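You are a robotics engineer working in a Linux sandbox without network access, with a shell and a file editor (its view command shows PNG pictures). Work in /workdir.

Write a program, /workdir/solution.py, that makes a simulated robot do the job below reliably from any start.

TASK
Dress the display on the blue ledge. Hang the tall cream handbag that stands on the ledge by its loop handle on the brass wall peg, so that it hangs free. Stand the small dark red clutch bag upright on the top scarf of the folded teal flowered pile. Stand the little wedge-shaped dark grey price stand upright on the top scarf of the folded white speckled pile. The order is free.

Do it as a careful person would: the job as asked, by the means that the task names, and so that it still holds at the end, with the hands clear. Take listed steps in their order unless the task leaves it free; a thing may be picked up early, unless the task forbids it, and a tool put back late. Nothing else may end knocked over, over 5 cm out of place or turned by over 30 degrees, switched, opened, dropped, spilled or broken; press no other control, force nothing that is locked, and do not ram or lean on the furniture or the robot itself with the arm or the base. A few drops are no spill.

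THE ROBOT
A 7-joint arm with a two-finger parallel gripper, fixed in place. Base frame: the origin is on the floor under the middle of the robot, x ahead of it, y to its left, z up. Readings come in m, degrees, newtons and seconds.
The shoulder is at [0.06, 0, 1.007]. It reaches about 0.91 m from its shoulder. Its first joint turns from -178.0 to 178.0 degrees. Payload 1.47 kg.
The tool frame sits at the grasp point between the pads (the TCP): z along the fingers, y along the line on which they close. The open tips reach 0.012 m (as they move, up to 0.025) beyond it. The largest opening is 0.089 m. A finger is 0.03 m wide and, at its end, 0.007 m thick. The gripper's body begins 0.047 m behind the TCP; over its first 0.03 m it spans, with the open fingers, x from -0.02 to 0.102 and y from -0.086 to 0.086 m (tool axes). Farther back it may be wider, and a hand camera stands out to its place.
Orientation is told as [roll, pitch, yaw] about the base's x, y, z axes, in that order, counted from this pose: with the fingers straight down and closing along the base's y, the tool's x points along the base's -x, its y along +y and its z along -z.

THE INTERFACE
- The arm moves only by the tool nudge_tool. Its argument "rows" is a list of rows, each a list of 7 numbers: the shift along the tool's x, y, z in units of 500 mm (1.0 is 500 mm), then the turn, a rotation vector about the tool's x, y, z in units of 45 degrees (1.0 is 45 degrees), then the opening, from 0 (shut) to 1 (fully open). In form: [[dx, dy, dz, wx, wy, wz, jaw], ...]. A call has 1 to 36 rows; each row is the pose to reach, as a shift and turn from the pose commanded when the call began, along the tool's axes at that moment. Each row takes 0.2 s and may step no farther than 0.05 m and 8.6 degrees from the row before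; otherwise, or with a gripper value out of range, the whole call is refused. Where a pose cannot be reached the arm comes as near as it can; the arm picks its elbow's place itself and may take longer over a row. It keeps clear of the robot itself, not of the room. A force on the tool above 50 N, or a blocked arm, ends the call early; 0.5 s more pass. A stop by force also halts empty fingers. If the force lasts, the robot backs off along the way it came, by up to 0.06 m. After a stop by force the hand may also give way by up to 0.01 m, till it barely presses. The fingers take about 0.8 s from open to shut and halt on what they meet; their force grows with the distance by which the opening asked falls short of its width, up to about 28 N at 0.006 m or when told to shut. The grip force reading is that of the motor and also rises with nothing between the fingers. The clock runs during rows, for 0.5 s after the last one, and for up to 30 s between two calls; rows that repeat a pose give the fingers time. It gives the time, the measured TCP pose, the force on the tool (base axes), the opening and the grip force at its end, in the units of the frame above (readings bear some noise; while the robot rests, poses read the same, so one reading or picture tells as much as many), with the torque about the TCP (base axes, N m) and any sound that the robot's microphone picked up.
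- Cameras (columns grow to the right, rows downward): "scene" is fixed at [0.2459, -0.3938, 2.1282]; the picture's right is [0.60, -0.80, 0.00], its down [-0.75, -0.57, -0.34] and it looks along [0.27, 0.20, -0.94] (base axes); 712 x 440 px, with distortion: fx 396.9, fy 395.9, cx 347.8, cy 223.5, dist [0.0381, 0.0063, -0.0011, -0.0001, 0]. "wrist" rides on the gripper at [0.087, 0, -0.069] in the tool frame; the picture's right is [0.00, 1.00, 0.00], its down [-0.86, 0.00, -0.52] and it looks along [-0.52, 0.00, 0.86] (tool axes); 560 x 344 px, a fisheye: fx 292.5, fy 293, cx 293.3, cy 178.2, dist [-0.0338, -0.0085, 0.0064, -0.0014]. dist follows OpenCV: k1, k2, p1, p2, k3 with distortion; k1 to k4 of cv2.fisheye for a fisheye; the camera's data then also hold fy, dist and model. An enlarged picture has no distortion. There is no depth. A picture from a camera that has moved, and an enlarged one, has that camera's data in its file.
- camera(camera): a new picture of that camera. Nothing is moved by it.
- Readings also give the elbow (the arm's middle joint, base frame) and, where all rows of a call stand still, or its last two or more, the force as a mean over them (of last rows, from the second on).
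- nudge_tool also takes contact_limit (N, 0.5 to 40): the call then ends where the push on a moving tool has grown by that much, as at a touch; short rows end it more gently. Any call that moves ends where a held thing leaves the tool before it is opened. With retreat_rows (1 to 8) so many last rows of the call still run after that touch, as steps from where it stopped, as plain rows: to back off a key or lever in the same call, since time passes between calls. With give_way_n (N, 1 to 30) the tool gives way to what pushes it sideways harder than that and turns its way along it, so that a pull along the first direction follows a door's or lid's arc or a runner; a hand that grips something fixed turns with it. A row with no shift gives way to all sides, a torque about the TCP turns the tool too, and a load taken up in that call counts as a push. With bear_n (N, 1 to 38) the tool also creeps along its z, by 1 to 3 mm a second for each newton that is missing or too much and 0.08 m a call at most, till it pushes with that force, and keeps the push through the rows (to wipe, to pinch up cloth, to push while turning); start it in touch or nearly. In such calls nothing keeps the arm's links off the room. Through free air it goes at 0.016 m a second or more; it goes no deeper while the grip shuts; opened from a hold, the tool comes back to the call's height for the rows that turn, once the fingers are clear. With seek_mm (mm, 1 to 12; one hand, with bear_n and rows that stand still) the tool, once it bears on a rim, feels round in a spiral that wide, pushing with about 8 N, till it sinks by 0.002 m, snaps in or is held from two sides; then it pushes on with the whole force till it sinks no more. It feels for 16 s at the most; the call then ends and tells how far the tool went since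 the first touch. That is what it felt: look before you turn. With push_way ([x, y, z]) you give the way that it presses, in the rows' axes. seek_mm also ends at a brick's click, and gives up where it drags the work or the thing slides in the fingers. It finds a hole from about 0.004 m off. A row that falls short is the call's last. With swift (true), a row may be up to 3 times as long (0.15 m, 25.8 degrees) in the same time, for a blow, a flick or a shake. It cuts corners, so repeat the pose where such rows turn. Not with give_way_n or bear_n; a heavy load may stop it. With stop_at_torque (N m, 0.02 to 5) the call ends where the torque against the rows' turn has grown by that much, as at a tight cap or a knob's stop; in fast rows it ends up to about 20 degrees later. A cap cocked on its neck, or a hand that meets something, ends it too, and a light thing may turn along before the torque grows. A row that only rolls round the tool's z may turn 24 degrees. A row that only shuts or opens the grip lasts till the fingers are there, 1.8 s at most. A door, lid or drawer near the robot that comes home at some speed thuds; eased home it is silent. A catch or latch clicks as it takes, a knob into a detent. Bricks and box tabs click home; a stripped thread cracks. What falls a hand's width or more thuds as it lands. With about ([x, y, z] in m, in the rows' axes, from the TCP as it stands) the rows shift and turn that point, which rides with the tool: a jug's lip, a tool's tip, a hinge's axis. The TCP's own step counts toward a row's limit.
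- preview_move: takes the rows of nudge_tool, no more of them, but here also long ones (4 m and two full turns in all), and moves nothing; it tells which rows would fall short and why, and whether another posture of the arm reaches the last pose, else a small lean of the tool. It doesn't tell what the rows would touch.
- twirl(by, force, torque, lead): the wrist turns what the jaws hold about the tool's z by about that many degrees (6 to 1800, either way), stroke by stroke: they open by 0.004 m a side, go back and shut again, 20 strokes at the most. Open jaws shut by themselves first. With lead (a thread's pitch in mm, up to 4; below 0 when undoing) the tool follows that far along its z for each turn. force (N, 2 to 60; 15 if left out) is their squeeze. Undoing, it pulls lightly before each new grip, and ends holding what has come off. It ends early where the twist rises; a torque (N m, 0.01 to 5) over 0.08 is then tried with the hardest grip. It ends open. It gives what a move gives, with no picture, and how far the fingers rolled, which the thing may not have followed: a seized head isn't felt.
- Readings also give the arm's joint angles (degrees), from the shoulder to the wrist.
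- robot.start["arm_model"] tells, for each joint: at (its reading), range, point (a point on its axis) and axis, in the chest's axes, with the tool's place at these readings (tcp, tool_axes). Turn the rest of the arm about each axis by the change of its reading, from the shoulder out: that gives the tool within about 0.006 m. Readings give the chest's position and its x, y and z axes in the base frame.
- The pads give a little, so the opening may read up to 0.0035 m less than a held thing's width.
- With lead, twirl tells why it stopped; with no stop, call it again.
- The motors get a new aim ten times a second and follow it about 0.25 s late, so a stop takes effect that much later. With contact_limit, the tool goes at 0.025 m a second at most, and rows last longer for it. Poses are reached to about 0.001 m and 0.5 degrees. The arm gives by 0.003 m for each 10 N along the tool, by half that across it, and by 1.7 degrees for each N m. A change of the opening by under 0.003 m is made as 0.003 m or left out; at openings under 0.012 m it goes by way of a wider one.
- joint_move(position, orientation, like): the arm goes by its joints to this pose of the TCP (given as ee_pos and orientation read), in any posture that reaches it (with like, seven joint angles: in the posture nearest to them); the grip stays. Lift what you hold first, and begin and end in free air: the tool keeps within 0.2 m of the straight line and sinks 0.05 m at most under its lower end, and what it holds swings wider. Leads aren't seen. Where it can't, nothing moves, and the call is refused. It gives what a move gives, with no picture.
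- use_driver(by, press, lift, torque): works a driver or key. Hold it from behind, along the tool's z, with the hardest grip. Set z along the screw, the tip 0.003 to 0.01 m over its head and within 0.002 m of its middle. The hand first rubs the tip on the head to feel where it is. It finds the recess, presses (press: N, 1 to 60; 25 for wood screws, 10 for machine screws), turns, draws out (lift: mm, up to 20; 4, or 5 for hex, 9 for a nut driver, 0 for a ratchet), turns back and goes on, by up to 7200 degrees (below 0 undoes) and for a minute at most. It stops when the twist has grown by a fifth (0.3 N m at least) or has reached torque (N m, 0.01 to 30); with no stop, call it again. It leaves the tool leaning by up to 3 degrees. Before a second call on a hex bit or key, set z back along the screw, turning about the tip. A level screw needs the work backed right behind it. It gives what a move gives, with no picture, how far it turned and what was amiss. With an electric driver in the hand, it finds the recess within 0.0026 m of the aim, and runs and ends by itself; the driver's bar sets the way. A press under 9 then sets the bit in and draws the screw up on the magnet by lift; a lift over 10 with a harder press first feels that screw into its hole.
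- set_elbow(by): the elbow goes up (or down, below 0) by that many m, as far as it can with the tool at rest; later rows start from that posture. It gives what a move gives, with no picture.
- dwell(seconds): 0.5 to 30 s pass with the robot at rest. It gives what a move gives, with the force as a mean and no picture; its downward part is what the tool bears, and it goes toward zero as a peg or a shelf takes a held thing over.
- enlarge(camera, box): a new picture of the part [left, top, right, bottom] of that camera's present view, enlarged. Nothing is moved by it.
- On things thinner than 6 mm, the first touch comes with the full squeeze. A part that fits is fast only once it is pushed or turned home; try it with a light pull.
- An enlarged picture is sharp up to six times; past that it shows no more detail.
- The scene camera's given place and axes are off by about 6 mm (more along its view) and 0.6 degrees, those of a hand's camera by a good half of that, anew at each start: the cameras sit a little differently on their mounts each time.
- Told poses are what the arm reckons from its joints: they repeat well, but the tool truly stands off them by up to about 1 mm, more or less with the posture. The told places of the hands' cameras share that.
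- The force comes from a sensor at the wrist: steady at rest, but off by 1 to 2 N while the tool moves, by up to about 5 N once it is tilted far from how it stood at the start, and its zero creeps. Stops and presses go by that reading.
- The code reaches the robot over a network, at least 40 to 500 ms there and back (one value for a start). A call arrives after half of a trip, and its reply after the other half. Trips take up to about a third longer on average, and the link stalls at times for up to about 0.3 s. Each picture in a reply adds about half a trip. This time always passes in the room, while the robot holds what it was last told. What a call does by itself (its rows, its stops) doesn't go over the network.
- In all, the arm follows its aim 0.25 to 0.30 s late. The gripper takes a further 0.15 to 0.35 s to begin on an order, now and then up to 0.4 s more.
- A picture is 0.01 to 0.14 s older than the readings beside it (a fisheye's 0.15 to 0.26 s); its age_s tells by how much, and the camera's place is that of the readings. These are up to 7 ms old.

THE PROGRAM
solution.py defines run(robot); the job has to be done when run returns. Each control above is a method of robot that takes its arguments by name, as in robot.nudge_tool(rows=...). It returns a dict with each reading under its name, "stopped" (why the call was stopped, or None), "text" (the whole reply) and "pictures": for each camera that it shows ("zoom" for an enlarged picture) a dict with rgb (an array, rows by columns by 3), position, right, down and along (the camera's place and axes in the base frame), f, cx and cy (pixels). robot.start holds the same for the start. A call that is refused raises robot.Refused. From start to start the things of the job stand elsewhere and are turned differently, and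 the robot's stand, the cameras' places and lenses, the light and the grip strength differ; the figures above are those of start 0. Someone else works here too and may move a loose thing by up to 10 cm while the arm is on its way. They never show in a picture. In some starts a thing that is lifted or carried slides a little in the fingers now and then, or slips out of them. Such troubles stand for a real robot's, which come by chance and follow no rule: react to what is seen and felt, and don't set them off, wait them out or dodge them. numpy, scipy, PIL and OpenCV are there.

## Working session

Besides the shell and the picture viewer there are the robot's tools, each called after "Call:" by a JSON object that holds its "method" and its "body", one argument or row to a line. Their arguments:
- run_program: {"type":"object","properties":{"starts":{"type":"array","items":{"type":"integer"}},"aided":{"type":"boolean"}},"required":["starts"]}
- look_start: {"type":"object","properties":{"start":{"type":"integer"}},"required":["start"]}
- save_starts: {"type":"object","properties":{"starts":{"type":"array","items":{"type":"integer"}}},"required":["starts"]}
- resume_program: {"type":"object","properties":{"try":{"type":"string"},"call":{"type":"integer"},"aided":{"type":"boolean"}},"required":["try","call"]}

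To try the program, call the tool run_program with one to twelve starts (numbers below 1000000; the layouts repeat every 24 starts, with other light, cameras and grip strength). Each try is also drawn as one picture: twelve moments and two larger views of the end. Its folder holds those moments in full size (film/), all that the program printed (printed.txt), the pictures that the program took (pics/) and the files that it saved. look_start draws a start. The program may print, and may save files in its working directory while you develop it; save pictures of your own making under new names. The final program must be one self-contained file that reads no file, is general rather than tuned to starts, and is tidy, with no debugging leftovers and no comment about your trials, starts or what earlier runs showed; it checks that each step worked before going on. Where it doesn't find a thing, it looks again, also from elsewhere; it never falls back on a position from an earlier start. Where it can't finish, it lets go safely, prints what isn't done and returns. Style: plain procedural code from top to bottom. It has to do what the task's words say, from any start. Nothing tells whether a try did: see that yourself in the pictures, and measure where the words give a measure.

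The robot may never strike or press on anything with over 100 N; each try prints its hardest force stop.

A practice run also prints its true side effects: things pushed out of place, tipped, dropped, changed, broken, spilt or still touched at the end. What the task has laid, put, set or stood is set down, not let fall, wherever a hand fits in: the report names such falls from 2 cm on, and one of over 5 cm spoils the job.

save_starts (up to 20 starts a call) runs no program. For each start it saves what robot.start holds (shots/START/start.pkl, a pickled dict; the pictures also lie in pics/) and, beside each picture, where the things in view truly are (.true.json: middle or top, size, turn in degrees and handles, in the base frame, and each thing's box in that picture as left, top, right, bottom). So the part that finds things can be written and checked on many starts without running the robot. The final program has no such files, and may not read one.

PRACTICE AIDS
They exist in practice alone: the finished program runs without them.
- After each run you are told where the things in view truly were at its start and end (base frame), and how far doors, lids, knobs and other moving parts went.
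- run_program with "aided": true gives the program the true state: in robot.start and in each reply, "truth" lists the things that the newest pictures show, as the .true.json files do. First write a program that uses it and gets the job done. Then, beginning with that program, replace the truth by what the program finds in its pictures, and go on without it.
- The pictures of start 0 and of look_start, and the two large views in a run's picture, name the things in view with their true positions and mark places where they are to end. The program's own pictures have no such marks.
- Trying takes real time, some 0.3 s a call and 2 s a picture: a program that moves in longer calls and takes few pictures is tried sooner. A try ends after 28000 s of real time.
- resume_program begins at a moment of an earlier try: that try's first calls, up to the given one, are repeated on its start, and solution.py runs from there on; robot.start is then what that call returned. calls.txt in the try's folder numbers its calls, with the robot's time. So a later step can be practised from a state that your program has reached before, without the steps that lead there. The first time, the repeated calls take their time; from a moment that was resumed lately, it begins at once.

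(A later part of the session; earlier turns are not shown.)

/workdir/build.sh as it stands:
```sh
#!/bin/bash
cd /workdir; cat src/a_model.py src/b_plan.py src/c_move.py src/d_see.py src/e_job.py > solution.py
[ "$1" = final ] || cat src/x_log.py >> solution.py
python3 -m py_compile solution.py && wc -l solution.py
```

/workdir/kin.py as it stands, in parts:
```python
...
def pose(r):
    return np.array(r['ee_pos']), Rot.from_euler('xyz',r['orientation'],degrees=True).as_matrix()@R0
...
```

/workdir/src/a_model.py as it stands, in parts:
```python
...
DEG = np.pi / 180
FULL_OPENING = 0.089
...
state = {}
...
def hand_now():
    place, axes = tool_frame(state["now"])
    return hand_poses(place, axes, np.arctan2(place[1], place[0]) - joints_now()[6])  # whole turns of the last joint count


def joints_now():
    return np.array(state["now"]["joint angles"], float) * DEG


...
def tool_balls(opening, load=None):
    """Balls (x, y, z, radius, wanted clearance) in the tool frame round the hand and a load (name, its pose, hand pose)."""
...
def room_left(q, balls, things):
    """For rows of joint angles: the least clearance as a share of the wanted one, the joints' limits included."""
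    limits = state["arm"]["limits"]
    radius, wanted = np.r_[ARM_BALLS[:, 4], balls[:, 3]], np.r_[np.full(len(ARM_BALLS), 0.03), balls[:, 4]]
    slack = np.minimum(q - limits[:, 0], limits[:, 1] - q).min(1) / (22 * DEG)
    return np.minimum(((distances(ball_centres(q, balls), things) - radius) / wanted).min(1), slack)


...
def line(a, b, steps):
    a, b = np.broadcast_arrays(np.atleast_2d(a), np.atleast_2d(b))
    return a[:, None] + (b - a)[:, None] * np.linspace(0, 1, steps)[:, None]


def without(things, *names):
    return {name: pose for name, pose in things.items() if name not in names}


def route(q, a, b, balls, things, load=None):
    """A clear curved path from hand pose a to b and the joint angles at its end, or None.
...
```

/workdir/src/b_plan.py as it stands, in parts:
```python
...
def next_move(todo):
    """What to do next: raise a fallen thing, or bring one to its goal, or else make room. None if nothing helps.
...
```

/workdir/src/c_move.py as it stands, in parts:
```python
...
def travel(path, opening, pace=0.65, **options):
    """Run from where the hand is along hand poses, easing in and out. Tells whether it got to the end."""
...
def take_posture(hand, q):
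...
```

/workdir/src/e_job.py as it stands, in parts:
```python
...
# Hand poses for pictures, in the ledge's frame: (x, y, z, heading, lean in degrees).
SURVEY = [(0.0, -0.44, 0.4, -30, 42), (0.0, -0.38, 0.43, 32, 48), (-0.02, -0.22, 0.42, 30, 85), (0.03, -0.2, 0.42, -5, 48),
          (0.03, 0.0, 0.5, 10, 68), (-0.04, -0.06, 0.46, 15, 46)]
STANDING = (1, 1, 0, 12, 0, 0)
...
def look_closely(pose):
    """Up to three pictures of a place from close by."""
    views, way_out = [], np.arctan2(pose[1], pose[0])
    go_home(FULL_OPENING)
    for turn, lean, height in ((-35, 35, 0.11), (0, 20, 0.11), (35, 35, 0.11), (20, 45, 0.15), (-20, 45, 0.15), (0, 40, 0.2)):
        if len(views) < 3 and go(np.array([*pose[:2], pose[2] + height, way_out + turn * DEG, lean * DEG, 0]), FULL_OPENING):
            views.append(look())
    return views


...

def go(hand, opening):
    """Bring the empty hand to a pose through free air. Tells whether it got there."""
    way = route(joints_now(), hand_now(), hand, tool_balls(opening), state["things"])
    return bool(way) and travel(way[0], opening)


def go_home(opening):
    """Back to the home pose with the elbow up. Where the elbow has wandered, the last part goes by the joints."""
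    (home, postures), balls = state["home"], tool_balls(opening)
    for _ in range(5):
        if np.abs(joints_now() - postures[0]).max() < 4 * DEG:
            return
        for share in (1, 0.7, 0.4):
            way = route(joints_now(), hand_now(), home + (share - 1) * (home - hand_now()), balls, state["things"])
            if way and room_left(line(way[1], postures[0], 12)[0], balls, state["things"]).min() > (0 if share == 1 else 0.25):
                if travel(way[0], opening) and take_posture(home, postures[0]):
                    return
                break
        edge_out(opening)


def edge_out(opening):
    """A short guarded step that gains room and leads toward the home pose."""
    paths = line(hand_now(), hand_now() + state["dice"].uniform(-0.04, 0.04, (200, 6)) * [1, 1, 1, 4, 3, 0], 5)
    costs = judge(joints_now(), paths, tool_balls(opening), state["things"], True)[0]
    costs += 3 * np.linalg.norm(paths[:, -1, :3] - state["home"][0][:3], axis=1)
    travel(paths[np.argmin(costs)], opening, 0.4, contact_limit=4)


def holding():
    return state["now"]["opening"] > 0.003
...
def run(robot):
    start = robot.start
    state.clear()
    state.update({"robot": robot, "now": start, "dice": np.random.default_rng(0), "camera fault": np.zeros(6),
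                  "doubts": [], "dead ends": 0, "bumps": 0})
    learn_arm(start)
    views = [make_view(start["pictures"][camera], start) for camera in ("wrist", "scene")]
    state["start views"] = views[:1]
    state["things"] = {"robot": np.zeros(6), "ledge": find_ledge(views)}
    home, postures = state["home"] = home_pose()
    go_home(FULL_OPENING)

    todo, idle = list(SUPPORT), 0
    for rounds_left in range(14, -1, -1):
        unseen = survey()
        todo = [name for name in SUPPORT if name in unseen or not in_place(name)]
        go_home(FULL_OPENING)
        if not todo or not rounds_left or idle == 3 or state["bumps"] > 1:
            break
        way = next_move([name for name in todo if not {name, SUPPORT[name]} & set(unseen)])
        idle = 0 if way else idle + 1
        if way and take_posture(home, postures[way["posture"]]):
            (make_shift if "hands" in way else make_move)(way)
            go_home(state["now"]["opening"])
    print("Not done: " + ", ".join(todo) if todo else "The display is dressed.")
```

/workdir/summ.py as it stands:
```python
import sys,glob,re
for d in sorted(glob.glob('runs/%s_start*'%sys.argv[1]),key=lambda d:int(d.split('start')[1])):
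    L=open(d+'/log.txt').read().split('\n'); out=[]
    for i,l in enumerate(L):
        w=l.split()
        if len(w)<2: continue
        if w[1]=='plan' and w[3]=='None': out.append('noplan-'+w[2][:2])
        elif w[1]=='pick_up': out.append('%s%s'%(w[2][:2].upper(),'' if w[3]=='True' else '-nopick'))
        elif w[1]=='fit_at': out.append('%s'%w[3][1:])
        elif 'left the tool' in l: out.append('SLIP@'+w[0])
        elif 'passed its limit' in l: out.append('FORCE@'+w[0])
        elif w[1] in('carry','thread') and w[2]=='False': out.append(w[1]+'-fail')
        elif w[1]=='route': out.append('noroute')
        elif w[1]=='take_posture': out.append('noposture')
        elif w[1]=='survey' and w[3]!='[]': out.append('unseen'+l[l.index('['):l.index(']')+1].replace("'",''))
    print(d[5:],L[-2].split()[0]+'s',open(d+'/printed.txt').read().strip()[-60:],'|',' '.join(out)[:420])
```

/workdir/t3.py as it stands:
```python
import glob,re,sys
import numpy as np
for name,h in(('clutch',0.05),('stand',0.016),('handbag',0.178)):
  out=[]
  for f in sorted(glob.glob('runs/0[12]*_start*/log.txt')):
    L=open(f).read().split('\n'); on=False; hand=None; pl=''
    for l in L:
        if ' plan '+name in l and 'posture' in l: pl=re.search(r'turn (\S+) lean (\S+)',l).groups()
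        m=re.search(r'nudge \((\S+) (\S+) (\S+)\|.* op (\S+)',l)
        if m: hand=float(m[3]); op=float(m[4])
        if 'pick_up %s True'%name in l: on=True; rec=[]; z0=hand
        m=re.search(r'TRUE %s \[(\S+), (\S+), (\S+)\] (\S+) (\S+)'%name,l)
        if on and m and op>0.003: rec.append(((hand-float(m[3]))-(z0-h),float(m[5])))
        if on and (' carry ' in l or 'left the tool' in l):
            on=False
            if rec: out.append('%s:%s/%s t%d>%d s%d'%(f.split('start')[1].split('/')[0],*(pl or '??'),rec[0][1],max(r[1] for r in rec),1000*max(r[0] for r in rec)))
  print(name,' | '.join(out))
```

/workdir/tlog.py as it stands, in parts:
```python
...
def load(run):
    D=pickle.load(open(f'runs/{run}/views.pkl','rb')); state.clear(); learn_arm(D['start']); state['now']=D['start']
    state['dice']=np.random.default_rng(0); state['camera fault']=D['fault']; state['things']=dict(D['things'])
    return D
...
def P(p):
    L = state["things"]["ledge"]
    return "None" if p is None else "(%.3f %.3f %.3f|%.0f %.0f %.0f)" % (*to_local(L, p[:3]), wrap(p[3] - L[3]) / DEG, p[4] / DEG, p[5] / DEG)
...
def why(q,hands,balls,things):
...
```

```bash
cd /workdir; python3 summ.py 035 | cut -c1-330; sed -i "s#runs/0\[12\]\*_start#runs/035_start#" t3.py; python3 t3.py | head -2
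```

```text
035_start99 413.3s The display is dressed. | .90 .76 ST SLIP@92.8 carry-fail .90 .71 ST .58 .43 CL .21 HA noroute
035_start101 410.7s The display is dressed. | .82 .54 ST .32 .28 CL-nopick .29 .28 CL .37 HA
035_start102 610.4s The display is dressed. | .86 .68 ST SLIP@83.2 carry-fail .84 .69 ST .58 .44 CL .66 HA SLIP@375.7 noroute noroute noroute noroute .46 HA SLIP@469.8 carry-fail noroute noroute .47 HA
035_start107 478.8s The display is dressed. | noroute noroute unseen[peg] noroute noroute noroute noroute noroute noroute noroute .84 .62 ST noroute noroute noroute noroute noroute noroute noroute noroute noroute noroute unseen[peg] .66 .44 CL noroute noroute unseen[peg] noroute noroute noroute noroute noroute noroute .40 HA SLI
035_start109 337.5s The display is dressed. | .85 .71 ST .60 .39 CL .33 HA
035_start110 459.1s The display is dressed. | .84 .79 ST .58 .34 CL .31 HA SLIP@297.8 .51 HA
035_start111 732.8s The display is dressed. | .78 .17 ST-nopick noplan-st .47 .40 CL noplan-st noplan-st .79 .87 .63 ST SLIP@355.8 carry-fail .86 .60 ST .42 HA SLIP@575.9 carry-fail .33 HA
035_start112 574.7s The display is dressed. | noroute .89 .78 ST SLIP@90.1 carry-fail noroute noroute noroute noroute noroute noroute noroute noroute noroute noroute .88 .75 ST SLIP@165.6 carry-fail .75 .71 ST .60 .38 CL noroute .59 HA SLIP@439.1 .44 HA thread-fail
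035_start113 407.6s The display is dressed. | .23 ST-nopick .91 .85 ST .67 .47 CL .45 HA
035_start114 421.6s The display is dressed. | .80 .77 ST .65 .50 CL noroute .42 HA noroute
035_start115 387.5s The display is dressed. | noplan-st .59 .49 CL noplan-st noplan-st .85 .91 .70 ST .44 HA
035_start116 310.5s The display is dressed. | noplan-st .73 .53 CL .86 .68 ST .41 HA
clutch 101:180/14 t1>9 s6 | 102:180/14 t7>20 s16 | 107:0/21 t0>0 s5 | 109:0/14 t0>0 s0 | 110:0/14 t0>0 s0 | 111:0/14 t0>0 s0 | 112:168/28 t1>1 s0 | 113:180/14 t5>6 s2 | 114:0/21 t1>1 s0 | 115:0/14 t1>1 s11 | 116:0/28 t0>1 s3 | 99:0/21 t0>0 s9
stand 101:-90/20 t1>1 s0 | 102:-90/30 t0>2 s4 | 107:90/30 t0>0 s0 | 109:-90/30 t1>1 s0 | 110:-90/30 t0>1 s5 | 111:-90/30 t1>5 s14 | 112:-90/30 t0>0 s0 | 112:-90/30 t0>0 s0 | 112:-90/30 t0>7 s12 | 113:-90/30 t0>0 s0 | 114:90/30 t0>0 s0 | 115:-90/20 t0>1 s0 | 116:-90/30 t0>0 s0 | 99:-90/30 t0>0 s0 | 99:-90/30 t1>1 s0
```

View /workdir/runs/035_start111/film.png

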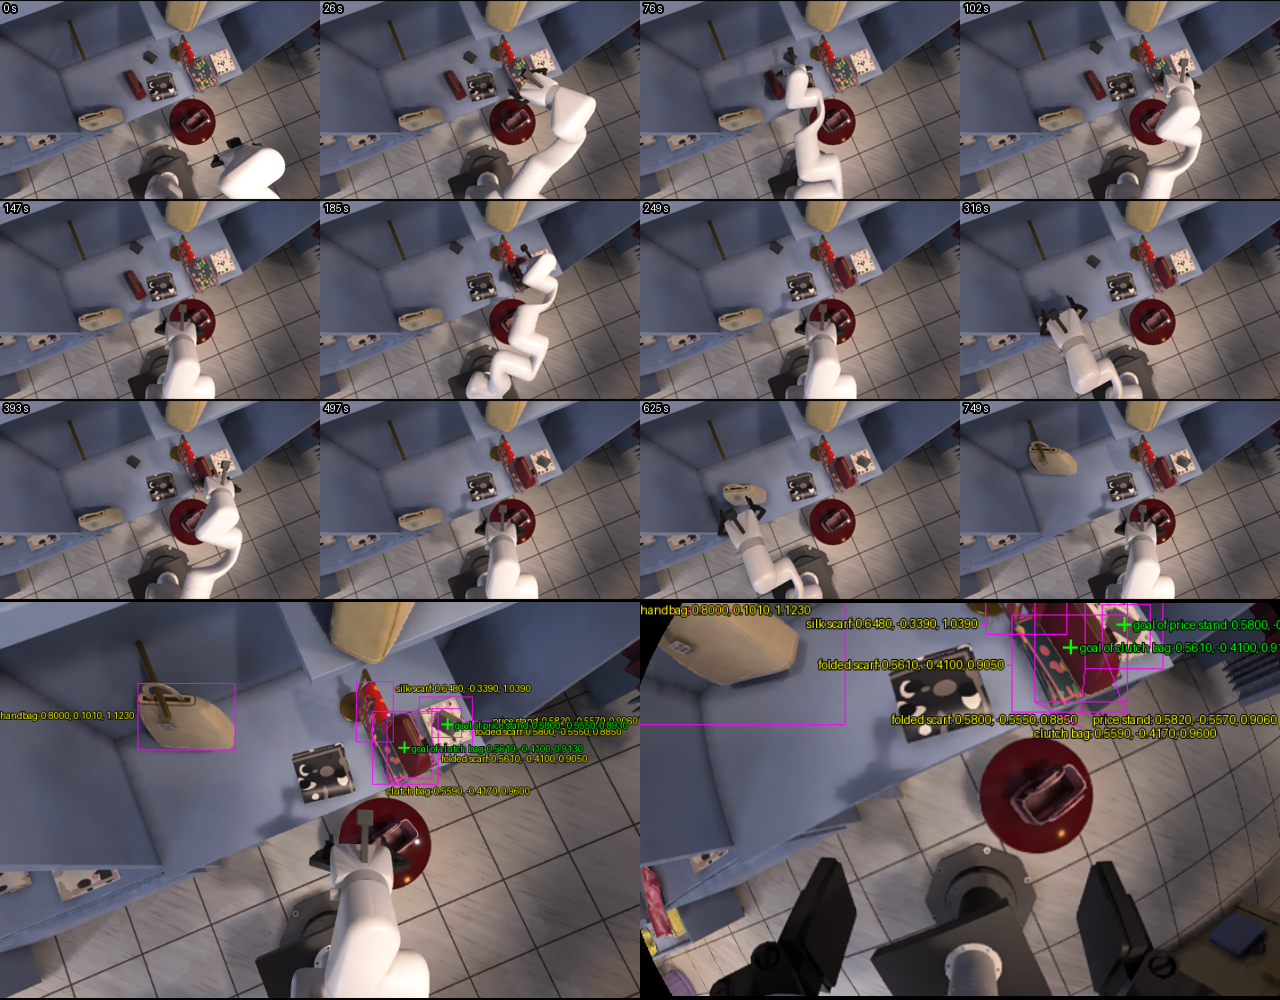

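```bash
cd /workdir && f() { echo "== $1"; grep -v "search [hcs]\|tag_shown\|nudge\|TRUE" runs/035_start$1/log.txt | awk -v a=$2 -v b=$3 '$1>=a && $1<=b' | cut -c1-135 | uniq; }; f 107 0 330 | head -48; f 112 0 150 | head -24
```

```text
== 107
  37.8 route NONE (0.032 -0.192 0.425|-6 50 0) (0.020 0.008 0.503|8 70 0) 
  37.8 route NONE (0.032 -0.192 0.425|-6 50 0) (-0.037 -0.054 0.463|17 45 0) 
  37.8 survey unseen ['peg'] stand(0.258 -0.220 0.000|-160 0 0) clutch(0.111 -0.139 0.000|1 0 0) handbag(0.144 0.105 0.000|67 0 0) pegN
  37.8 route NONE (0.019 -0.207 0.425|-5 50 0) (-0.069 -0.139 0.437|-24 30 0) 
  37.8 route NONE (0.019 -0.207 0.425|-5 50 0) (-0.042 -0.159 0.433|-18 36 0) 
  58.0 edge_out (0.005 -0.193 0.456|3 44 0) 
  58.0 route NONE (0.005 -0.193 0.456|3 44 0) (-0.069 -0.139 0.437|-24 30 0) 
  60.9 edge_out (-0.025 -0.175 0.438|8 38 0) 
  60.9 route NONE (-0.025 -0.175 0.438|8 38 0) (-0.069 -0.139 0.437|-24 30 0) 
  63.4 edge_out (-0.045 -0.156 0.453|16 35 0) 
  63.4 route NONE (-0.045 -0.156 0.453|16 35 0) (-0.069 -0.139 0.437|-24 30 0) 
  66.1 edge_out (-0.067 -0.140 0.445|24 32 0) 
  66.1 route NONE (-0.067 -0.140 0.445|24 32 0) (-0.069 -0.139 0.437|-24 30 0) 
  66.1 route NONE (-0.067 -0.140 0.445|24 32 0) (-0.068 -0.139 0.439|-10 31 0) 
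  68.2 edge_out (-0.051 -0.140 0.446|23 32 0) 
  68.2 plan stand (0.107 -0.656 0.020|38 0 0) posture 0 turn 90 lean 30 up 0.07 heading -52 cost 0.3 
  78.9 fit_at stand 0.84 share 1.00 
  83.6 fit_at stand 0.62 share 0.84 
  85.9 pick_up stand True (0.258 -0.220 0.000|-160 0 0) op 0.066 
  99.3 carry True op 0.066 
 101.8 lower True 
 105.8 make_move end 
 138.3 route NONE (0.018 -0.206 0.424|-3 49 0) (0.016 -0.010 0.503|7 70 0) 
 138.3 route NONE (0.018 -0.206 0.424|-3 49 0) (-0.048 -0.056 0.457|16 45 0) 
 138.3 route NONE (0.026 -0.202 0.424|-3 49 0) (-0.061 -0.134 0.437|-25 30 0) 
 138.3 route NONE (0.026 -0.202 0.424|-3 49 0) (-0.035 -0.155 0.433|-18 36 0) 
 147.3 edge_out (-0.006 -0.188 0.454|1 43 0) 
 147.3 route NONE (-0.006 -0.188 0.454|1 43 0) (-0.061 -0.134 0.437|-25 30 0) 
 150.2 edge_out (-0.030 -0.162 0.468|7 38 0) 
 150.2 route NONE (-0.030 -0.162 0.468|7 38 0) (-0.061 -0.134 0.437|-25 30 0) 
 152.6 edge_out (-0.040 -0.161 0.460|13 31 0) 
 152.6 route NONE (-0.040 -0.161 0.460|13 31 0) (-0.061 -0.134 0.437|-25 30 0) 
 154.8 edge_out (-0.049 -0.136 0.449|8 29 0) 
 154.8 route NONE (-0.049 -0.136 0.449|8 29 0) (-0.061 -0.134 0.437|-25 30 0) 
 157.1 edge_out (-0.064 -0.141 0.440|13 23 0) 
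 170.5 route NONE (0.110 -0.651 0.131|-86 35 -0) (0.110 -0.650 0.130|-51 20 0) 
 170.5 route NONE (0.110 -0.651 0.131|-86 35 -0) (0.110 -0.650 0.130|-16 35 0) 
 179.5 survey unseen ['peg'] stand(0.112 -0.654 0.020|38 0 0) clutch(0.119 -0.136 0.000|1 0 0) handbag(0.153 0.108 0.000|67 0 0) pegNon
 192.4 plan clutch (0.083 -0.513 0.040|-0 0 0) posture 0 turn 0 lean 21 up 0.07 heading -0 cost 0.8 
 198.4 fit_at clutch 0.66 share 1.00 
 202.8 fit_at clutch 0.44 share 0.80 
 205.1 pick_up clutch True (0.119 -0.136 0.000|1 0 0) op 0.03 
 217.8 carry True op 0.0276 
 220.6 lower True 
 224.6 make_move end 
 250.0 route NONE (0.031 -0.202 0.423|-2 51 -0) (0.027 0.006 0.493|13 71 0) 
 250.0 route NONE (0.031 -0.202 0.423|-2 51 -0) (-0.031 -0.056 0.464|18 47 0) 
== 112
  32.6 route NONE (-0.008 -0.229 0.418|29 83 -0) (0.032 -0.191 0.425|-6 50 0) 
  45.4 survey unseen [] stand(0.312 -0.267 0.000|41 0 0) clutch(0.113 -0.144 0.000|0 0 0) handbag(0.074 -0.037 0.000|9 0 0) peg(0.253 -
  67.3 plan stand (0.106 -0.661 0.020|39 0 0) posture 0 turn -90 lean 30 up 0.02 heading -51 cost 0.1 
  78.1 fit_at stand 0.89 share 1.00 
  83.0 fit_at stand 0.78 share 0.84 
  85.5 pick_up stand True (0.312 -0.267 0.000|41 0 0) op 0.066 
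  91.2 carry False op 0.0 
  94.8 make_move end 
 120.4 route NONE (0.023 -0.202 0.422|-4 51 0) (0.032 0.003 0.494|11 65 0) 
 120.4 route NONE (0.023 -0.202 0.422|-4 51 0) (-0.049 -0.060 0.457|18 45 0) 
 120.4 survey unseen [] stand(0.299 -0.274 0.000|40 0 0) clutch(0.113 -0.144 0.000|0 0 0) handbag(0.075 -0.036 0.000|6 0 0) peg(0.253 -
 120.4 route NONE (0.023 -0.202 0.422|-4 51 0) (-0.067 -0.146 0.437|-25 30 0) 
 120.4 route NONE (0.023 -0.202 0.422|-4 51 0) (-0.040 -0.162 0.433|-18 36 0) 
 120.4 route NONE (0.023 -0.202 0.422|-4 51 0) (-0.013 -0.179 0.428|-12 43 0) 
 130.6 edge_out (-0.014 -0.234 0.455|5 45 0) 
 130.6 route NONE (-0.014 -0.234 0.455|5 45 0) (-0.067 -0.146 0.437|-25 30 0) 
 134.1 edge_out (-0.052 -0.195 0.478|6 39 0) 
 134.1 route NONE (-0.052 -0.195 0.478|6 39 0) (-0.067 -0.146 0.437|-25 30 0) 
 137.2 edge_out (-0.068 -0.169 0.458|14 35 0) 
 137.2 route NONE (-0.068 -0.169 0.458|14 35 0) (-0.067 -0.146 0.437|-25 30 0) 
 137.2 route NONE (-0.068 -0.169 0.458|14 35 0) (-0.067 -0.153 0.443|-13 32 0) 
 139.8 edge_out (-0.058 -0.153 0.450|18 30 0) 
 139.8 route NONE (-0.058 -0.153 0.450|18 30 0) (-0.067 -0.146 0.437|-25 30 0) 
```

```bash
cd /workdir && cat > t1.py <<'E'
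from tlog import *
for run in ('035_start107','035_start112','035_start109'):
    D=load(run); print(run,np.round(state['arm']['limits']/DEG).astype(int).tolist() if '107' in run else '')
    V=D['views'][:10] if '109' not in run else D['views'][:6]
    for r in V:
        state['now']=r; state['things']=T=r['things']; q=joints_now()
        print('%5.0f'%r['clock'],P(hand_now()),np.round(q/DEG).astype(int).tolist(),np.round(r['elbow'],2),'%.2f'%room_left(q[None],tool_balls(0.089),T)[0],why(q,hand_now()[None],tool_balls(0.089),T)[0])
E
OMP_NUM_THREADS=1 python3 t1.py
```

```text
035_start107 [[-175, 175], [-116, 118], [-175, 175], [23, 160], [-175, 175], [-70, 160], [-175, 175]]
   24 (0.002 -0.455 0.408|-32 39 0) [-26, 2, -33, 79, 20, 65, -31] [ 0.1  -0.05  1.3 ] 2.54 []
   29 (-0.002 -0.377 0.431|31 50 -0) [-55, 25, -31, 45, 69, 119, -84] [ 0.13 -0.15  1.25] 1.01 []
   32 (-0.008 -0.228 0.418|29 83 -0) [-39, -20, -25, 116, 74, 90, -98] [0.   0.02 1.3 ] 2.01 []
   38 (0.032 -0.192 0.425|-6 50 0) [-53, -33, 8, 113, 38, 62, -46] [-0.    0.1   1.28] 0.80 []
   79 (0.255 -0.212 0.108|-70 30 0) [-19, 26, 10, 88, -37, 55, 78] [ 0.23 -0.05  1.25] 2.15 []
   84 (0.257 -0.215 0.028|-70 30 0) [-20, 31, 9, 93, -42, 47, 84] [ 0.25 -0.06  1.23] 1.00 []
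  123 (0.009 -0.447 0.396|-29 41 0) [-23, -3, -32, 87, 18, 59, -30] [ 0.08 -0.04  1.3 ] 2.90 []
  129 (-0.011 -0.388 0.424|35 47 0) [-56, 29, -33, 38, 71, 123, -84] [ 0.14 -0.17  1.24] 0.68 []
  133 (-0.014 -0.235 0.424|33 83 0) [-39, -18, -25, 114, 75, 94, -98] [0.01 0.01 1.3 ] 2.10 []
  138 (0.018 -0.206 0.424|-3 49 0) [-54, -31, 8, 111, 39, 65, -48] [0.   0.09 1.28] 0.99 []
035_start112 
   24 (0.002 -0.455 0.407|-32 39 -0) [-25, -4, -30, 86, 14, 63, -26] [ 0.07 -0.03  1.3 ] 2.85 []
   29 (-0.002 -0.376 0.432|32 50 -0) [-44, 18, -40, 56, 66, 117, -87] [ 0.13 -0.11  1.27] 1.50 []
   33 (-0.008 -0.229 0.418|29 83 -0) [-31, -27, -28, 121, 71, 83, -96] [-0.03  0.03  1.29] 1.74 []
   41 (0.036 0.001 0.495|10 65 0) [-15, -48, 6, 122, 31, 44, -28] [-0.11  0.05  1.24] 0.62 []
   45 (-0.040 -0.069 0.461|15 48 0) [-12, -48, -8, 114, 20, 73, -34] [-0.12  0.03  1.24] 1.03 []
   78 (0.290 -0.239 0.101|-49 30 -0) [-17, 28, 1, 88, -26, 42, 50] [ 0.24 -0.05  1.24] 1.00 []
   83 (0.308 -0.264 0.029|-49 30 0) [-18, 37, -1, 85, -27, 34, 51] [ 0.27 -0.07  1.21] 0.81 []
  105 (0.010 -0.451 0.405|-31 41 -0) [-25, -3, -29, 86, 16, 59, -27] [ 0.08 -0.04  1.3 ] 2.88 []
  111 (0.004 -0.383 0.432|29 48 0) [-46, 20, -35, 52, 64, 114, -83] [ 0.14 -0.12  1.27] 1.33 []
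  114 (-0.015 -0.211 0.415|32 87 -0) [-33, -25, -27, 123, 76, 87, -100] [-0.02  0.03  1.29] 1.69 []
035_start109 
   19 (0.001 -0.455 0.406|-32 38 0) [-26, -6, -25, 88, 10, 61, -20] [ 0.06 -0.03  1.3 ] 2.97 []
   24 (-0.002 -0.376 0.432|32 49 0) [-35, 12, -40, 64, 60, 111, -85] [ 0.12 -0.09  1.29] 1.85 []
   28 (-0.008 -0.229 0.419|29 83 -0) [-26, -31, -26, 124, 71, 75, -94] [-0.05  0.03  1.28] 1.61 []
   34 (0.032 -0.191 0.425|-6 50 0) [-30, -35, 1, 117, 22, 53, -28] [-0.05  0.06  1.28] 0.43 ['robot0 0.44@0 arm']
   40 (0.031 0.004 0.501|12 70 -0) [-15, -46, 10, 124, 36, 36, -30] [-0.11  0.05  1.25] 0.53 []
   45 (-0.052 -0.047 0.462|13 50 0) [-16, -50, 0, 117, 23, 69, -28] [-0.12  0.05  1.23] 0.58 []
```

```bash
cd /workdir && python3 - <<'E'
def sub(f,*pairs):
    s=open(f).read()
    for a,b in pairs:
        assert a in s,(f,a)
        s=s.replace(a,b)
    open(f,'w').write(s)
s=open('src/e_job.py').read()
a=s.index('def go(hand, opening):'); b=s.index('def edge_out(')
s=s[:a]+'''def go(hand, opening):
    """Bring the empty hand to a pose through free air, if need be by way of the home pose. Tells whether it got there."""
    (home, postures), balls = state["home"], tool_balls(opening)
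    way = route(joints_now(), hand_now(), hand, balls, state["things"])
    if way:
        return travel(way[0], opening)
    for posture in postures:
        way = route(posture, home, hand, balls, state["things"])
        if way:
            return go_home(opening) and take_posture(home, posture) and travel(way[0], opening)
    return False


def go_home(opening):
    """Back to the home pose with the elbow up; the last part goes by the joints. Tells whether it got there."""
    (home, postures), balls, room = state["home"], tool_balls(opening), without(state["things"], "robot")
    for _ in range(6):
        if np.abs(joints_now() - postures[0]).max() < 4 * DEG:
            return True
        for share in (1, 0.7, 0.4, 0):
            way = route(joints_now(), hand_now(), home + (share - 1) * (home - hand_now()), balls, state["things"])
            if way and room_left(line(way[1], postures[0], 12)[0], balls, room).min() > (0 if share == 1 else 0.25):
                if travel(way[0], opening) and take_posture(home, postures[0]):
                    return True
                break
        edge_out(opening)
    return False


'''+s[b:]
open('src/e_job.py','w').write(s)
sub('src/e_job.py',
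('''SURVEY = [(0.0, -0.44, 0.4, -30, 42), (0.0, -0.38, 0.43, 32, 48), (-0.02, -0.22, 0.42, 30, 85), (0.03, -0.2, 0.42, -5, 48),
          (0.03, 0.0, 0.5, 10, 68), (-0.04, -0.06, 0.46, 15, 46)]''',
'''SURVEY = [(0.0, -0.44, 0.4, -30, 42), (0.0, -0.38, 0.43, 32, 48), (-0.02, -0.22, 0.42, 30, 85), (0.03, 0.0, 0.5, 10, 68),
          (-0.04, -0.06, 0.46, 15, 46), (0.03, -0.2, 0.42, -5, 48)]'''),
('''        go_home(FULL_OPENING)
        if not todo or not rounds_left or idle == 3 or state["bumps"] > 1:''','''        if not go_home(FULL_OPENING) or not todo or not rounds_left or idle == 3 or state["bumps"] > 1:'''))
E
f() { echo "== $1"; grep -v "search [hcs]\|tag_shown\|nudge\|TRUE" runs/035_start$1/log.txt | awk -v a=$2 -v b=$3 '$1>=a && $1<=b' | cut -c1-135 | uniq; }; f 102 370 420 | head -12; f 102 465 520 | head; grep -A14 "plan handbag" runs/035_start112/log.txt | tail -3 | cut -c1-150; grep -B12 "thread False" runs/035_start112/log.txt | cut -c1-170
```

```text
== 102
 373.7 pick_up handbag True (0.078 0.099 0.000|38 0 0) op 0.008 
 378.1 make_move end 
 378.1 route NONE (0.025 0.031 0.401|53 85 -0) (-0.065 -0.185 0.437|-25 30 0) 
 378.1 route NONE (0.025 0.031 0.401|53 85 -0) (-0.038 -0.120 0.426|-2 46 -0) 
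 378.1 route NONE (0.025 0.031 0.401|53 85 -0) (-0.011 -0.055 0.415|22 63 -0) 
 382.1 edge_out (0.042 -0.009 0.428|55 90 0) 
 382.1 route NONE (0.042 -0.009 0.428|55 90 0) (-0.065 -0.185 0.437|-25 30 0) 
== 102
 465.9 pick_up handbag True (0.084 0.092 0.000|52 0 0) op 0.008 
 471.0 carry False op 0.0 
 474.6 make_move end 
 474.6 route NONE (0.144 -0.042 0.449|66 85 0) (-0.065 -0.185 0.437|-25 30 0) 
 474.6 route NONE (0.144 -0.042 0.449|66 85 0) (-0.002 -0.142 0.441|3 47 0) 
 513.6 survey unseen [] stand(0.107 -0.651 0.020|39 0 0) clutch(0.092 -0.501 0.040|-178 0 0) handbag(0.145 0.032 0.000|62 0 0) peg(0.25
 522.6       TRUE handbag [0.224, -0.001, 0.276] 60 1
 522.6 carry True op 0.008 
 523.8     nudge (0.220 -0.008 0.449|60 85 0) F [-0.1, 0.3, -4.2] op 0.008 
 513.9     nudge (0.068 -0.039 0.351|23 85 -0) F [0.2, 0.2, 0.0] op 0.05 
 515.8     nudge (0.068 -0.038 0.351|23 85 0) F [-0.1, 0.9, 1.6] op 0.008 
 515.8       TRUE handbag [0.073, -0.035, 0.178] 23 0
 515.8 pick_up handbag True (0.074 -0.036 0.000|8 0 0) op 0.008 
 517.1     nudge (0.069 -0.039 0.374|23 85 -0) F [0.2, 0.2, -3.6] op 0.008 
 517.1       TRUE handbag [0.074, -0.036, 0.2] 23 0
 522.6     nudge (0.219 -0.007 0.449|60 85 -0) F [0.0, 0.2, -3.8] op 0.008 
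 522.6       TRUE handbag [0.224, -0.001, 0.276] 60 1
 522.6 carry True op 0.008 
 523.8     nudge (0.220 -0.008 0.449|60 85 0) F [-0.1, 0.3, -4.2] op 0.008 
 527.7     nudge (0.292 -0.008 0.451|60 85 0) F [0.3, 0.1, -0.9] op 0.0 stopped in row 4: the force on the tool changed by as much a
 527.7       TRUE handbag [0.29, -0.004, 0.252] 85 1
 527.7 thread False 
```

```bash
cd /workdir && python3 - <<'E'
def sub(f,*pairs):
    s=open(f).read()
    for a,b in pairs:
        assert a in s,(f,a)
        s=s.replace(a,b)
    open(f,'w').write(s)
sub('src/e_job.py',
('''        if not go_home(FULL_OPENING) or not todo or not rounds_left or idle == 3 or state["bumps"] > 1:''','''        at_home = go_home(FULL_OPENING)
        if not todo or not rounds_left or idle == 3 or state["bumps"] > 1:'''),
('way = next_move([name','way = at_home and next_move([name'))
E
./build.sh && OMP_NUM_THREADS=1 python3 smoke.py 2>&1 | tail -3
```

```text
1388 solution.py
smoke ok 29 calls
```

Call:
{"method": "run_program", "body": {
  "starts": [117,118,119,120,121,122,123,124,125,126,131,136],
  "aided": true
}}

```text
start 117: the program ran to its end; ended at 418 s after 129 calls; force stops 0; side effects: none; picture: runs/036_start117/film.png
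truly, at the start (base frame, m): handbag middle [0.6, 0.118, 1.048], turned -150.0 degrees; brass scarf peg top [0.76, 0.05, 1.28], turned 0.0 degrees; price stand middle [0.72, -0.21, 0.886], turned 65.0 degrees; folded scarf middle [0.53, -0.605, 0.885], turned -2.0 degrees; clutch bag middle [0.526, -0.064, 0.92], turned -172.0 degrees; folded scarf middle [0.511, -0.46, 0.905], turned 4.0 degrees
truly, at the end (base frame, m): handbag middle [0.749, 0.05, 1.122], turned -90.0 degrees; brass scarf peg top [0.76, 0.05, 1.28], turned 0.0 degrees; price stand middle [0.531, -0.609, 0.906], turned 39.0 degrees; folded scarf middle [0.53, -0.605, 0.885], turned -2.0 degrees; clutch bag middle [0.513, -0.456, 0.96], turned 180.0 degrees; folded scarf middle [0.511, -0.46, 0.905], turned 4.0 degrees; silk scarf middle [0.598, -0.389, 1.039], its own corners [[0.545, -0.408, 0.956], [0.645, -0.406, 0.954], [0.651, -0.37, 0.958], [0.551, -0.372, 0.957]], 14% lying open
The display is dressed.

start 118: the program ran to its end; ended at 390 s after 129 calls; force stops 0; side effects: none; picture: runs/036_start118/film.png
truly, at the start (base frame, m): handbag middle [0.597, 0.128, 1.048], turned -124.0 degrees; brass scarf peg top [0.76, 0.1, 1.28], turned 0.0 degrees; price stand middle [0.683, -0.081, 0.886], turned 58.0 degrees; folded scarf middle [0.53, -0.555, 0.885], turned -2.0 degrees; clutch bag middle [0.54, -0.04, 0.92], turned 0.0 degrees; folded scarf middle [0.511, -0.41, 0.905], turned 4.0 degrees
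truly, at the end (base frame, m): handbag middle [0.745, 0.1, 1.122], turned -91.0 degrees; brass scarf peg top [0.76, 0.1, 1.28], turned 0.0 degrees; price stand middle [0.53, -0.56, 0.906], turned 37.0 degrees; folded scarf middle [0.53, -0.555, 0.885], turned -2.0 degrees; clutch bag middle [0.506, -0.419, 0.96], turned 0.0 degrees; folded scarf middle [0.511, -0.41, 0.905], turned 4.0 degrees; silk scarf middle [0.598, -0.339, 1.039], its own corners [[0.545, -0.358, 0.956], [0.645, -0.356, 0.954], [0.651, -0.32, 0.958], [0.551, -0.322, 0.957]], 14% lying open; tote bag middle [0.63, -0.3, 1.664], turned -49.0 degrees
The display is dressed.

start 119: the program ran to its end; ended at 483 s after 157 calls; force stops 0; side effects: bag tipped; picture: runs/036_start119/film.png
truly, at the start (base frame, m): handbag middle [0.477, 0.085, 1.048], turned 41.0 degrees; brass scarf peg top [0.71, 0.05, 1.28], turned 0.0 degrees; price stand middle [0.694, -0.158, 0.886], turned -166.0 degrees; folded scarf middle [0.48, -0.605, 0.885], turned -2.0 degrees; clutch bag middle [0.541, -0.097, 0.92], turned 1.0 degrees; folded scarf middle [0.461, -0.46, 0.905], turned 4.0 degrees
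truly, at the end (base frame, m): handbag middle [0.696, 0.05, 1.122], turned 90.0 degrees; brass scarf peg top [0.71, 0.05, 1.28], turned 0.0 degrees; price stand middle [0.48, -0.609, 0.906], turned -142.0 degrees; folded scarf middle [0.48, -0.605, 0.885], turned -2.0 degrees; clutch bag middle [0.557, -0.031, 0.898], turned 5.0 degrees; folded scarf middle [0.461, -0.46, 0.905], turned 4.0 degrees; silk scarf middle [0.548, -0.389, 1.039], its own corners [[0.495, -0.408, 0.956], [0.595, -0.406, 0.954], [0.601, -0.371, 0.958], [0.501, -0.372, 0.957]], 14% lying open; tote bag middle [0.58, -0.35, 1.664], turned -49.0 degrees
Not done: clutch

start 120: the program ran to its end; ended at 658 s after 231 calls; force stops 0; side effects: none; picture: runs/036_start120/film.png
truly, at the start (base frame, m): handbag middle [0.5, 0.183, 1.048], turned -91.0 degrees; brass scarf peg top [0.76, 0.05, 1.28], turned 0.0 degrees; price stand middle [0.706, -0.168, 0.886], turned 66.0 degrees; folded scarf middle [0.53, -0.605, 0.885], turned -2.0 degrees; clutch bag middle [0.603, -0.046, 0.92], turned -10.0 degrees; folded scarf middle [0.511, -0.46, 0.905], turned 4.0 degrees
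truly, at the end (base frame, m): handbag middle [0.746, 0.05, 1.122], turned -108.0 degrees; brass scarf peg top [0.76, 0.05, 1.28], turned 0.0 degrees; price stand middle [0.529, -0.609, 0.906], turned 38.0 degrees; folded scarf middle [0.53, -0.605, 0.885], turned -2.0 degrees; clutch bag middle [0.509, -0.467, 0.96], turned 2.0 degrees; folded scarf middle [0.511, -0.46, 0.905], turned 4.0 degrees; silk scarf middle [0.598, -0.389, 1.039], its own corners [[0.545, -0.408, 0.956], [0.645, -0.406, 0.954], [0.651, -0.37, 0.958], [0.551, -0.372, 0.957]], 14% lying open
The display is dressed.

start 121: the program ran to its end; ended at 407 s after 115 calls; force stops 0; side effects: none; picture: runs/036_start121/film.png
truly, at the start (base frame, m): handbag middle [0.572, 0.165, 1.048], turned 8.0 degrees; brass scarf peg top [0.76, 0.1, 1.28], turned 0.0 degrees; price stand middle [0.698, -0.15, 0.886], turned 120.0 degrees; folded scarf middle [0.53, -0.555, 0.885], turned -2.0 degrees; clutch bag middle [0.501, 0.039, 0.92], turned 1.0 degrees; folded scarf middle [0.511, -0.41, 0.905], turned 4.0 degrees
truly, at the end (base frame, m): handbag middle [0.745, 0.1, 1.122], turned 89.0 degrees; brass scarf peg top [0.76, 0.1, 1.28], turned 0.0 degrees; price stand middle [0.53, -0.556, 0.906], turned 38.0 degrees; folded scarf middle [0.53, -0.555, 0.885], turned -2.0 degrees; clutch bag middle [0.515, -0.405, 0.96], turned -174.0 degrees; folded scarf middle [0.511, -0.41, 0.905], turned 4.0 degrees; silk scarf middle [0.598, -0.339, 1.039], its own corners [[0.545, -0.358, 0.956], [0.645, -0.356, 0.954], [0.651, -0.32, 0.958], [0.551, -0.322, 0.957]], 14% lying open; tote bag middle [0.63, -0.3, 1.664], turned -49.0 degrees
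The display is dressed.

start 122: the program ran to its end; ended at 343 s after 133 calls; force stops 0; side effects: none; picture: runs/036_start122/film.png
truly, at the start (base frame, m): handbag middle [0.3, 0.44, 1.048], turned 15.0 degrees; brass scarf peg top [0.502, 0.573, 1.28], turned 45.0 degrees; price stand middle [0.609, 0.426, 0.886], turned 72.0 degrees; folded scarf middle [0.803, -0.053, 0.885], turned 43.0 degrees; clutch bag middle [0.435, 0.291, 0.92], turned 43.0 degrees; folded scarf middle [0.687, 0.036, 0.905], turned 49.0 degrees
truly, at the end (base frame, m): handbag middle [0.494, 0.565, 1.122], turned -46.0 degrees; brass scarf peg top [0.502, 0.573, 1.28], turned 45.0 degrees; price stand middle [0.803, -0.056, 0.906], turned 82.0 degrees; folded scarf middle [0.803, -0.053, 0.885], turned 43.0 degrees; clutch bag middle [0.69, 0.028, 0.96], turned 47.0 degrees; folded scarf middle [0.687, 0.036, 0.905], turned 49.0 degrees; silk scarf middle [0.698, 0.147, 1.039], its own corners [[0.674, 0.097, 0.956], [0.744, 0.169, 0.954], [0.722, 0.198, 0.958], [0.652, 0.126, 0.957]], 14% lying open; tote bag middle [0.693, 0.198, 1.664], turned -4.0 degrees
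The display is dressed.

start 123: the program ran to its end; ended at 386 s after 108 calls; force stops 0; side effects: none; picture: runs/036_start123/film.png
truly, at the start (base frame, m): handbag middle [0.495, 0.131, 1.048], turned 60.0 degrees; brass scarf peg top [0.76, 0.05, 1.28], turned 0.0 degrees; price stand middle [0.773, -0.208, 0.886], turned -112.0 degrees; folded scarf middle [0.53, -0.605, 0.885], turned -2.0 degrees; clutch bag middle [0.603, -0.096, 0.92], turned -8.0 degrees; folded scarf middle [0.511, -0.46, 0.905], turned 4.0 degrees
truly, at the end (base frame, m): handbag middle [0.746, 0.05, 1.122], turned 90.0 degrees; brass scarf peg top [0.76, 0.05, 1.28], turned 0.0 degrees; price stand middle [0.532, -0.609, 0.906], turned -143.0 degrees; folded scarf middle [0.53, -0.605, 0.885], turned -2.0 degrees; clutch bag middle [0.507, -0.468, 0.96], turned 2.0 degrees; folded scarf middle [0.511, -0.46, 0.905], turned 4.0 degrees; silk scarf middle [0.598, -0.389, 1.039], its own corners [[0.545, -0.408, 0.956], [0.645, -0.406, 0.954], [0.651, -0.37, 0.958], [0.551, -0.372, 0.957]], 14% lying open
The display is dressed.

start 124: the program ran to its end; ended at 640 s after 198 calls; force stops 0; side effects: none; picture: runs/036_start124/film.png
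truly, at the start (base frame, m): handbag middle [0.574, 0.088, 1.048], turned -179.0 degrees; brass scarf peg top [0.76, 0.1, 1.28], turned 0.0 degrees; price stand middle [0.721, -0.113, 0.886], turned -120.0 degrees; folded scarf middle [0.53, -0.555, 0.885], turned -2.0 degrees; clutch bag middle [0.54, -0.04, 0.92], turned 0.0 degrees; folded scarf middle [0.511, -0.41, 0.905], turned 4.0 degrees
truly, at the end (base frame, m): handbag middle [0.745, 0.1, 1.122], turned -90.0 degrees; brass scarf peg top [0.76, 0.1, 1.28], turned 0.0 degrees; price stand middle [0.528, -0.557, 0.906], turned -142.0 degrees; folded scarf middle [0.53, -0.555, 0.885], turned -2.0 degrees; clutch bag middle [0.517, -0.405, 0.96], turned -173.0 degrees; folded scarf middle [0.511, -0.41, 0.905], turned 4.0 degrees; silk scarf middle [0.598, -0.339, 1.039], its own corners [[0.545, -0.358, 0.956], [0.645, -0.356, 0.954], [0.651, -0.32, 0.958], [0.551, -0.322, 0.957]], 14% lying open; tote bag middle [0.63, -0.3, 1.664], turned -49.0 degrees
The display is dressed.

start 125: the program ran to its end; ended at 484 s after 156 calls; force stops 0; side effects: none; picture: runs/036_start125/film.png
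truly, at the start (base frame, m): handbag middle [0.55, 0.178, 1.048], turned 96.0 degrees; brass scarf peg top [0.76, 0.05, 1.28], turned 0.0 degrees; price stand middle [0.688, -0.128, 0.886], turned 55.0 degrees; folded scarf middle [0.53, -0.605, 0.885], turned -2.0 degrees; clutch bag middle [0.575, -0.034, 0.92], turned -99.0 degrees; folded scarf middle [0.511, -0.46, 0.905], turned 4.0 degrees
truly, at the end (base frame, m): handbag middle [0.749, 0.05, 1.122], turned 90.0 degrees; brass scarf peg top [0.76, 0.05, 1.28], turned 0.0 degrees; price stand middle [0.531, -0.607, 0.906], turned 37.0 degrees; folded scarf middle [0.53, -0.605, 0.885], turned -2.0 degrees; clutch bag middle [0.52, -0.457, 0.96], turned -177.0 degrees; folded scarf middle [0.511, -0.46, 0.905], turned 4.0 degrees; silk scarf middle [0.598, -0.389, 1.039], its own corners [[0.545, -0.408, 0.956], [0.645, -0.406, 0.954], [0.651, -0.37, 0.958], [0.551, -0.372, 0.957]], 14% lying open
The display is dressed.

start 126: the program ran to its end; ended at 435 s after 129 calls; force stops 0; side effects: none; picture: runs/036_start126/film.png
truly, at the start (base frame, m): handbag middle [0.502, 0.143, 1.048], turned 38.0 degrees; brass scarf peg top [0.76, 0.05, 1.28], turned 0.0 degrees; price stand middle [0.724, -0.17, 0.886], turned 63.0 degrees; folded scarf middle [0.53, -0.605, 0.885], turned -2.0 degrees; clutch bag middle [0.505, -0.072, 0.92], turned -170.0 degrees; folded scarf middle [0.511, -0.46, 0.905], turned 4.0 degrees
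truly, at the end (base frame, m): handbag middle [0.747, 0.05, 1.122], turned 90.0 degrees; brass scarf peg top [0.76, 0.05, 1.28], turned 0.0 degrees; price stand middle [0.53, -0.607, 0.906], turned 37.0 degrees; folded scarf middle [0.53, -0.605, 0.885], turned -2.0 degrees; clutch bag middle [0.515, -0.457, 0.96], turned -178.0 degrees; folded scarf middle [0.512, -0.46, 0.905], turned 4.0 degrees; silk scarf middle [0.598, -0.389, 1.039], its own corners [[0.545, -0.408, 0.956], [0.645, -0.406, 0.954], [0.651, -0.37, 0.958], [0.551, -0.372, 0.957]], 14% lying open
The display is dressed.

start 131: the program ran to its end; ended at 343 s after 112 calls; force stops 0; side effects: none; picture: runs/036_start131/film.png
truly, at the start (base frame, m): handbag middle [0.575, 0.105, 1.048], turned 66.0 degrees; brass scarf peg top [0.76, 0.0, 1.28], turned 0.0 degrees; price stand middle [0.686, -0.223, 0.886], turned 20.0 degrees; folded scarf middle [0.53, -0.655, 0.885], turned -2.0 degrees; clutch bag middle [0.54, -0.14, 0.92], turned 0.0 degrees; folded scarf middle [0.511, -0.51, 0.905], turned 4.0 degrees
truly, at the end (base frame, m): handbag middle [0.745, 0.0, 1.122], turned 90.0 degrees; brass scarf peg top [0.76, 0.0, 1.28], turned 0.0 degrees; price stand middle [0.531, -0.656, 0.906], turned 37.0 degrees; folded scarf middle [0.53, -0.655, 0.885], turned -2.0 degrees; clutch bag middle [0.508, -0.517, 0.96], turned 2.0 degrees; folded scarf middle [0.511, -0.51, 0.905], turned 4.0 degrees
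The display is dressed.

start 136: the program ran to its end; ended at 496 s after 167 calls; force stops 0; side effects: none; picture: runs/036_start136/film.png
truly, at the start (base frame, m): handbag middle [0.501, -0.033, 1.048], turned 9.0 degrees; brass scarf peg top [0.76, 0.0, 1.28], turned 0.0 degrees; price stand middle [0.739, -0.265, 0.886], turned -140.0 degrees; folded scarf middle [0.53, -0.655, 0.885], turned -2.0 degrees; clutch bag middle [0.54, -0.14, 0.92], turned 0.0 degrees; folded scarf middle [0.511, -0.51, 0.905], turned 4.0 degrees
truly, at the end (base frame, m): handbag middle [0.747, 0.0, 1.122], turned 89.0 degrees; brass scarf peg top [0.76, 0.0, 1.28], turned 0.0 degrees; price stand middle [0.529, -0.657, 0.906], turned -143.0 degrees; folded scarf middle [0.53, -0.655, 0.885], turned -2.0 degrees; clutch bag middle [0.517, -0.506, 0.96], turned -173.0 degrees; folded scarf middle [0.511, -0.51, 0.905], turned 4.0 degrees
The display is dressed.
```

```bash
cd /workdir; python3 summ.py 036 | cut -c1-250; grep -v "search [hs]\|tag_shown" runs/036_start119/log.txt | awk '/plan clutch/{p=1} p' | head -30 | cut -c1-175
```

```text
036_start117 403.6s The display is dressed. | .81 .65 ST .52 .04 CL-nopick noroute .54 .36 CL .40 HA noroute
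036_start118 377.6s The display is dressed. | .74 .28 ST-nopick .77 .31 ST .70 .42 CL .56 HA
036_start119 469.5s Not done: clutch | noroute .91 .84 ST .56 .38 CL SLIP@191.4 carry-fail noroute noroute noroute noroute .53 HA noroute
036_start120 645.9s The display is dressed. | noroute .77 .37 ST-nopick .74 .38 ST SLIP@152.8 carry-fail .75 .13 ST-nopick .56 .50 ST .59 .36 CL SLIP@357.9 carry-fail .59 .32 CL .37 HA SLIP@511.8 .40 HA
036_start121 393.4s The display is dressed. | .66 .56 ST noroute noroute noroute .64 .46 CL noroute noroute noroute .43 HA
036_start122 333.0s The display is dressed. | .90 .56 ST SLIP@76.1 carry-fail .84 .88 ST .63 .45 CL .66 HA
036_start123 371.6s The display is dressed. | noroute .89 .78 ST .50 .39 CL .28 HA
036_start124 626.5s The display is dressed. | .86 .51 ST noroute .72 .55 CL .47 HA SLIP@278.6 thread-fail .35 SLIP@374.2 SLIP@375.9 noroute .50 .51 HA
036_start125 470.9s The display is dressed. | .76 .41 ST-nopick .77 .35 ST .40 .25 CL-nopick .38 .28 CL .39 HA noroute
036_start126 421.1s The display is dressed. | .86 ST-nopick .73 .65 ST .64 .47 CL .35 HA
036_start131 332.2s The display is dressed. | noroute noroute noroute noroute .87 .75 ST noroute noroute noroute .65 .42 CL .42 HA noroute noroute noroute noroute
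036_start136 484.1s The display is dressed. | noroute noroute noroute noroute .92 .79 ST noroute noroute noroute .65 .48 CL noroute noroute noroute noroute noroute noroute noroute .48 HA SLIP@287.4 carry-fail noroute noroute noroute noroute .17 HA-no
 172.8 plan clutch (0.081 -0.522 0.040|2 0 0) posture 0 turn 0 lean 14 up 0.07 heading 2 cost 0.7 
 178.7     nudge (0.176 -0.153 0.164|0 14 0) F [-0.4, -0.1, 0.1] op 0.076 
 178.7 fit_at clutch 0.56 share 1.00 
 179.8     nudge (0.175 -0.151 0.164|1 14 0) F [0.0, -0.2, -0.1] op 0.076 
 183.2     nudge (0.175 -0.152 0.095|1 14 0) F [0.0, -0.1, 0.2] op 0.076 
 183.2 fit_at clutch 0.38 share 0.84 
 186.6     nudge (0.175 -0.152 0.095|1 14 -0) F [-0.2, 0.2, 2.5] op 0.0288 
 186.6 pick_up clutch True (0.164 -0.152 0.000|1 0 0) op 0.0288 
 188.4     nudge (0.176 -0.152 0.141|1 14 -0) F [-0.2, -0.2, -2.1] op 0.0288 
 188.4       TRUE clutch [0.166, -0.152, 0.096] 1 0
 191.4     nudge (0.149 -0.171 0.166|-2 14 0) F [-0.3, -0.3, 0.0] op 0.0088 stopped in row 8: the held thing left the tool; the commande
 191.4       TRUE handbag [0.098, 0.035, 0.178] 36 0
 191.4       TRUE clutch [0.145, -0.065, 0.03] 7 109
 192.5     nudge (0.149 -0.171 0.166|-2 14 0) F [-0.1, 0.0, 0.0] op 0.0 
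 192.5       TRUE clutch [0.149, -0.065, 0.028] 11 102
 192.5 carry False op 0.0 
 193.6     nudge (0.149 -0.171 0.166|-2 14 0) F [-0.2, 0.0, 0.0] op 0.0 
 196.0     nudge (0.139 -0.171 0.265|-2 14 0) F [-0.4, -0.1, 0.0] op 0.0 
 196.0 make_move end 
 214.8 route NONE (-0.033 -0.222 0.419|31 88 -0) (0.030 0.003 0.506|13 71 0) 
 214.8 route NONE (-0.033 -0.222 0.419|31 88 -0) (-0.016 -0.192 0.437|-25 30 0) 
 214.8 route NONE (-0.033 -0.222 0.419|31 88 -0) (-0.021 -0.201 0.431|-8 47 -0) 
 214.8 route NONE (-0.033 -0.222 0.419|31 88 -0) (-0.026 -0.210 0.426|9 65 -0) 
 237.2 search clutch (0.158 -0.083 0.000|11 0 0) 0.46 
 237.2 search clutch (0.159 -0.112 0.038|-169 1 102) 0.71 
 237.2 survey unseen [] stand(0.105 -0.663 0.020|40 0 0) clutch(0.160 -0.111 0.037|-169 1 102) handbag(0.099 0.036 0.000|36 0 0) peg(0.255 -0.004 0.409|0 0 0) [8s]
 249.3 plan_shift clutch None 
 249.3 plan handbag (0.320 -0.004 0.073|72 0 0) posture 1 turn 28 lean 85 up 0.01 heading 72 cost 2.5 
 258.4     nudge (0.011 -0.157 0.422|49 26 0) F [-0.6, -0.3, 0.4] op 0.0496 
 264.7     nudge (0.060 -0.041 0.373|64 85 -0) F [-1.3, -0.9, 1.0] op 0.0496 
```

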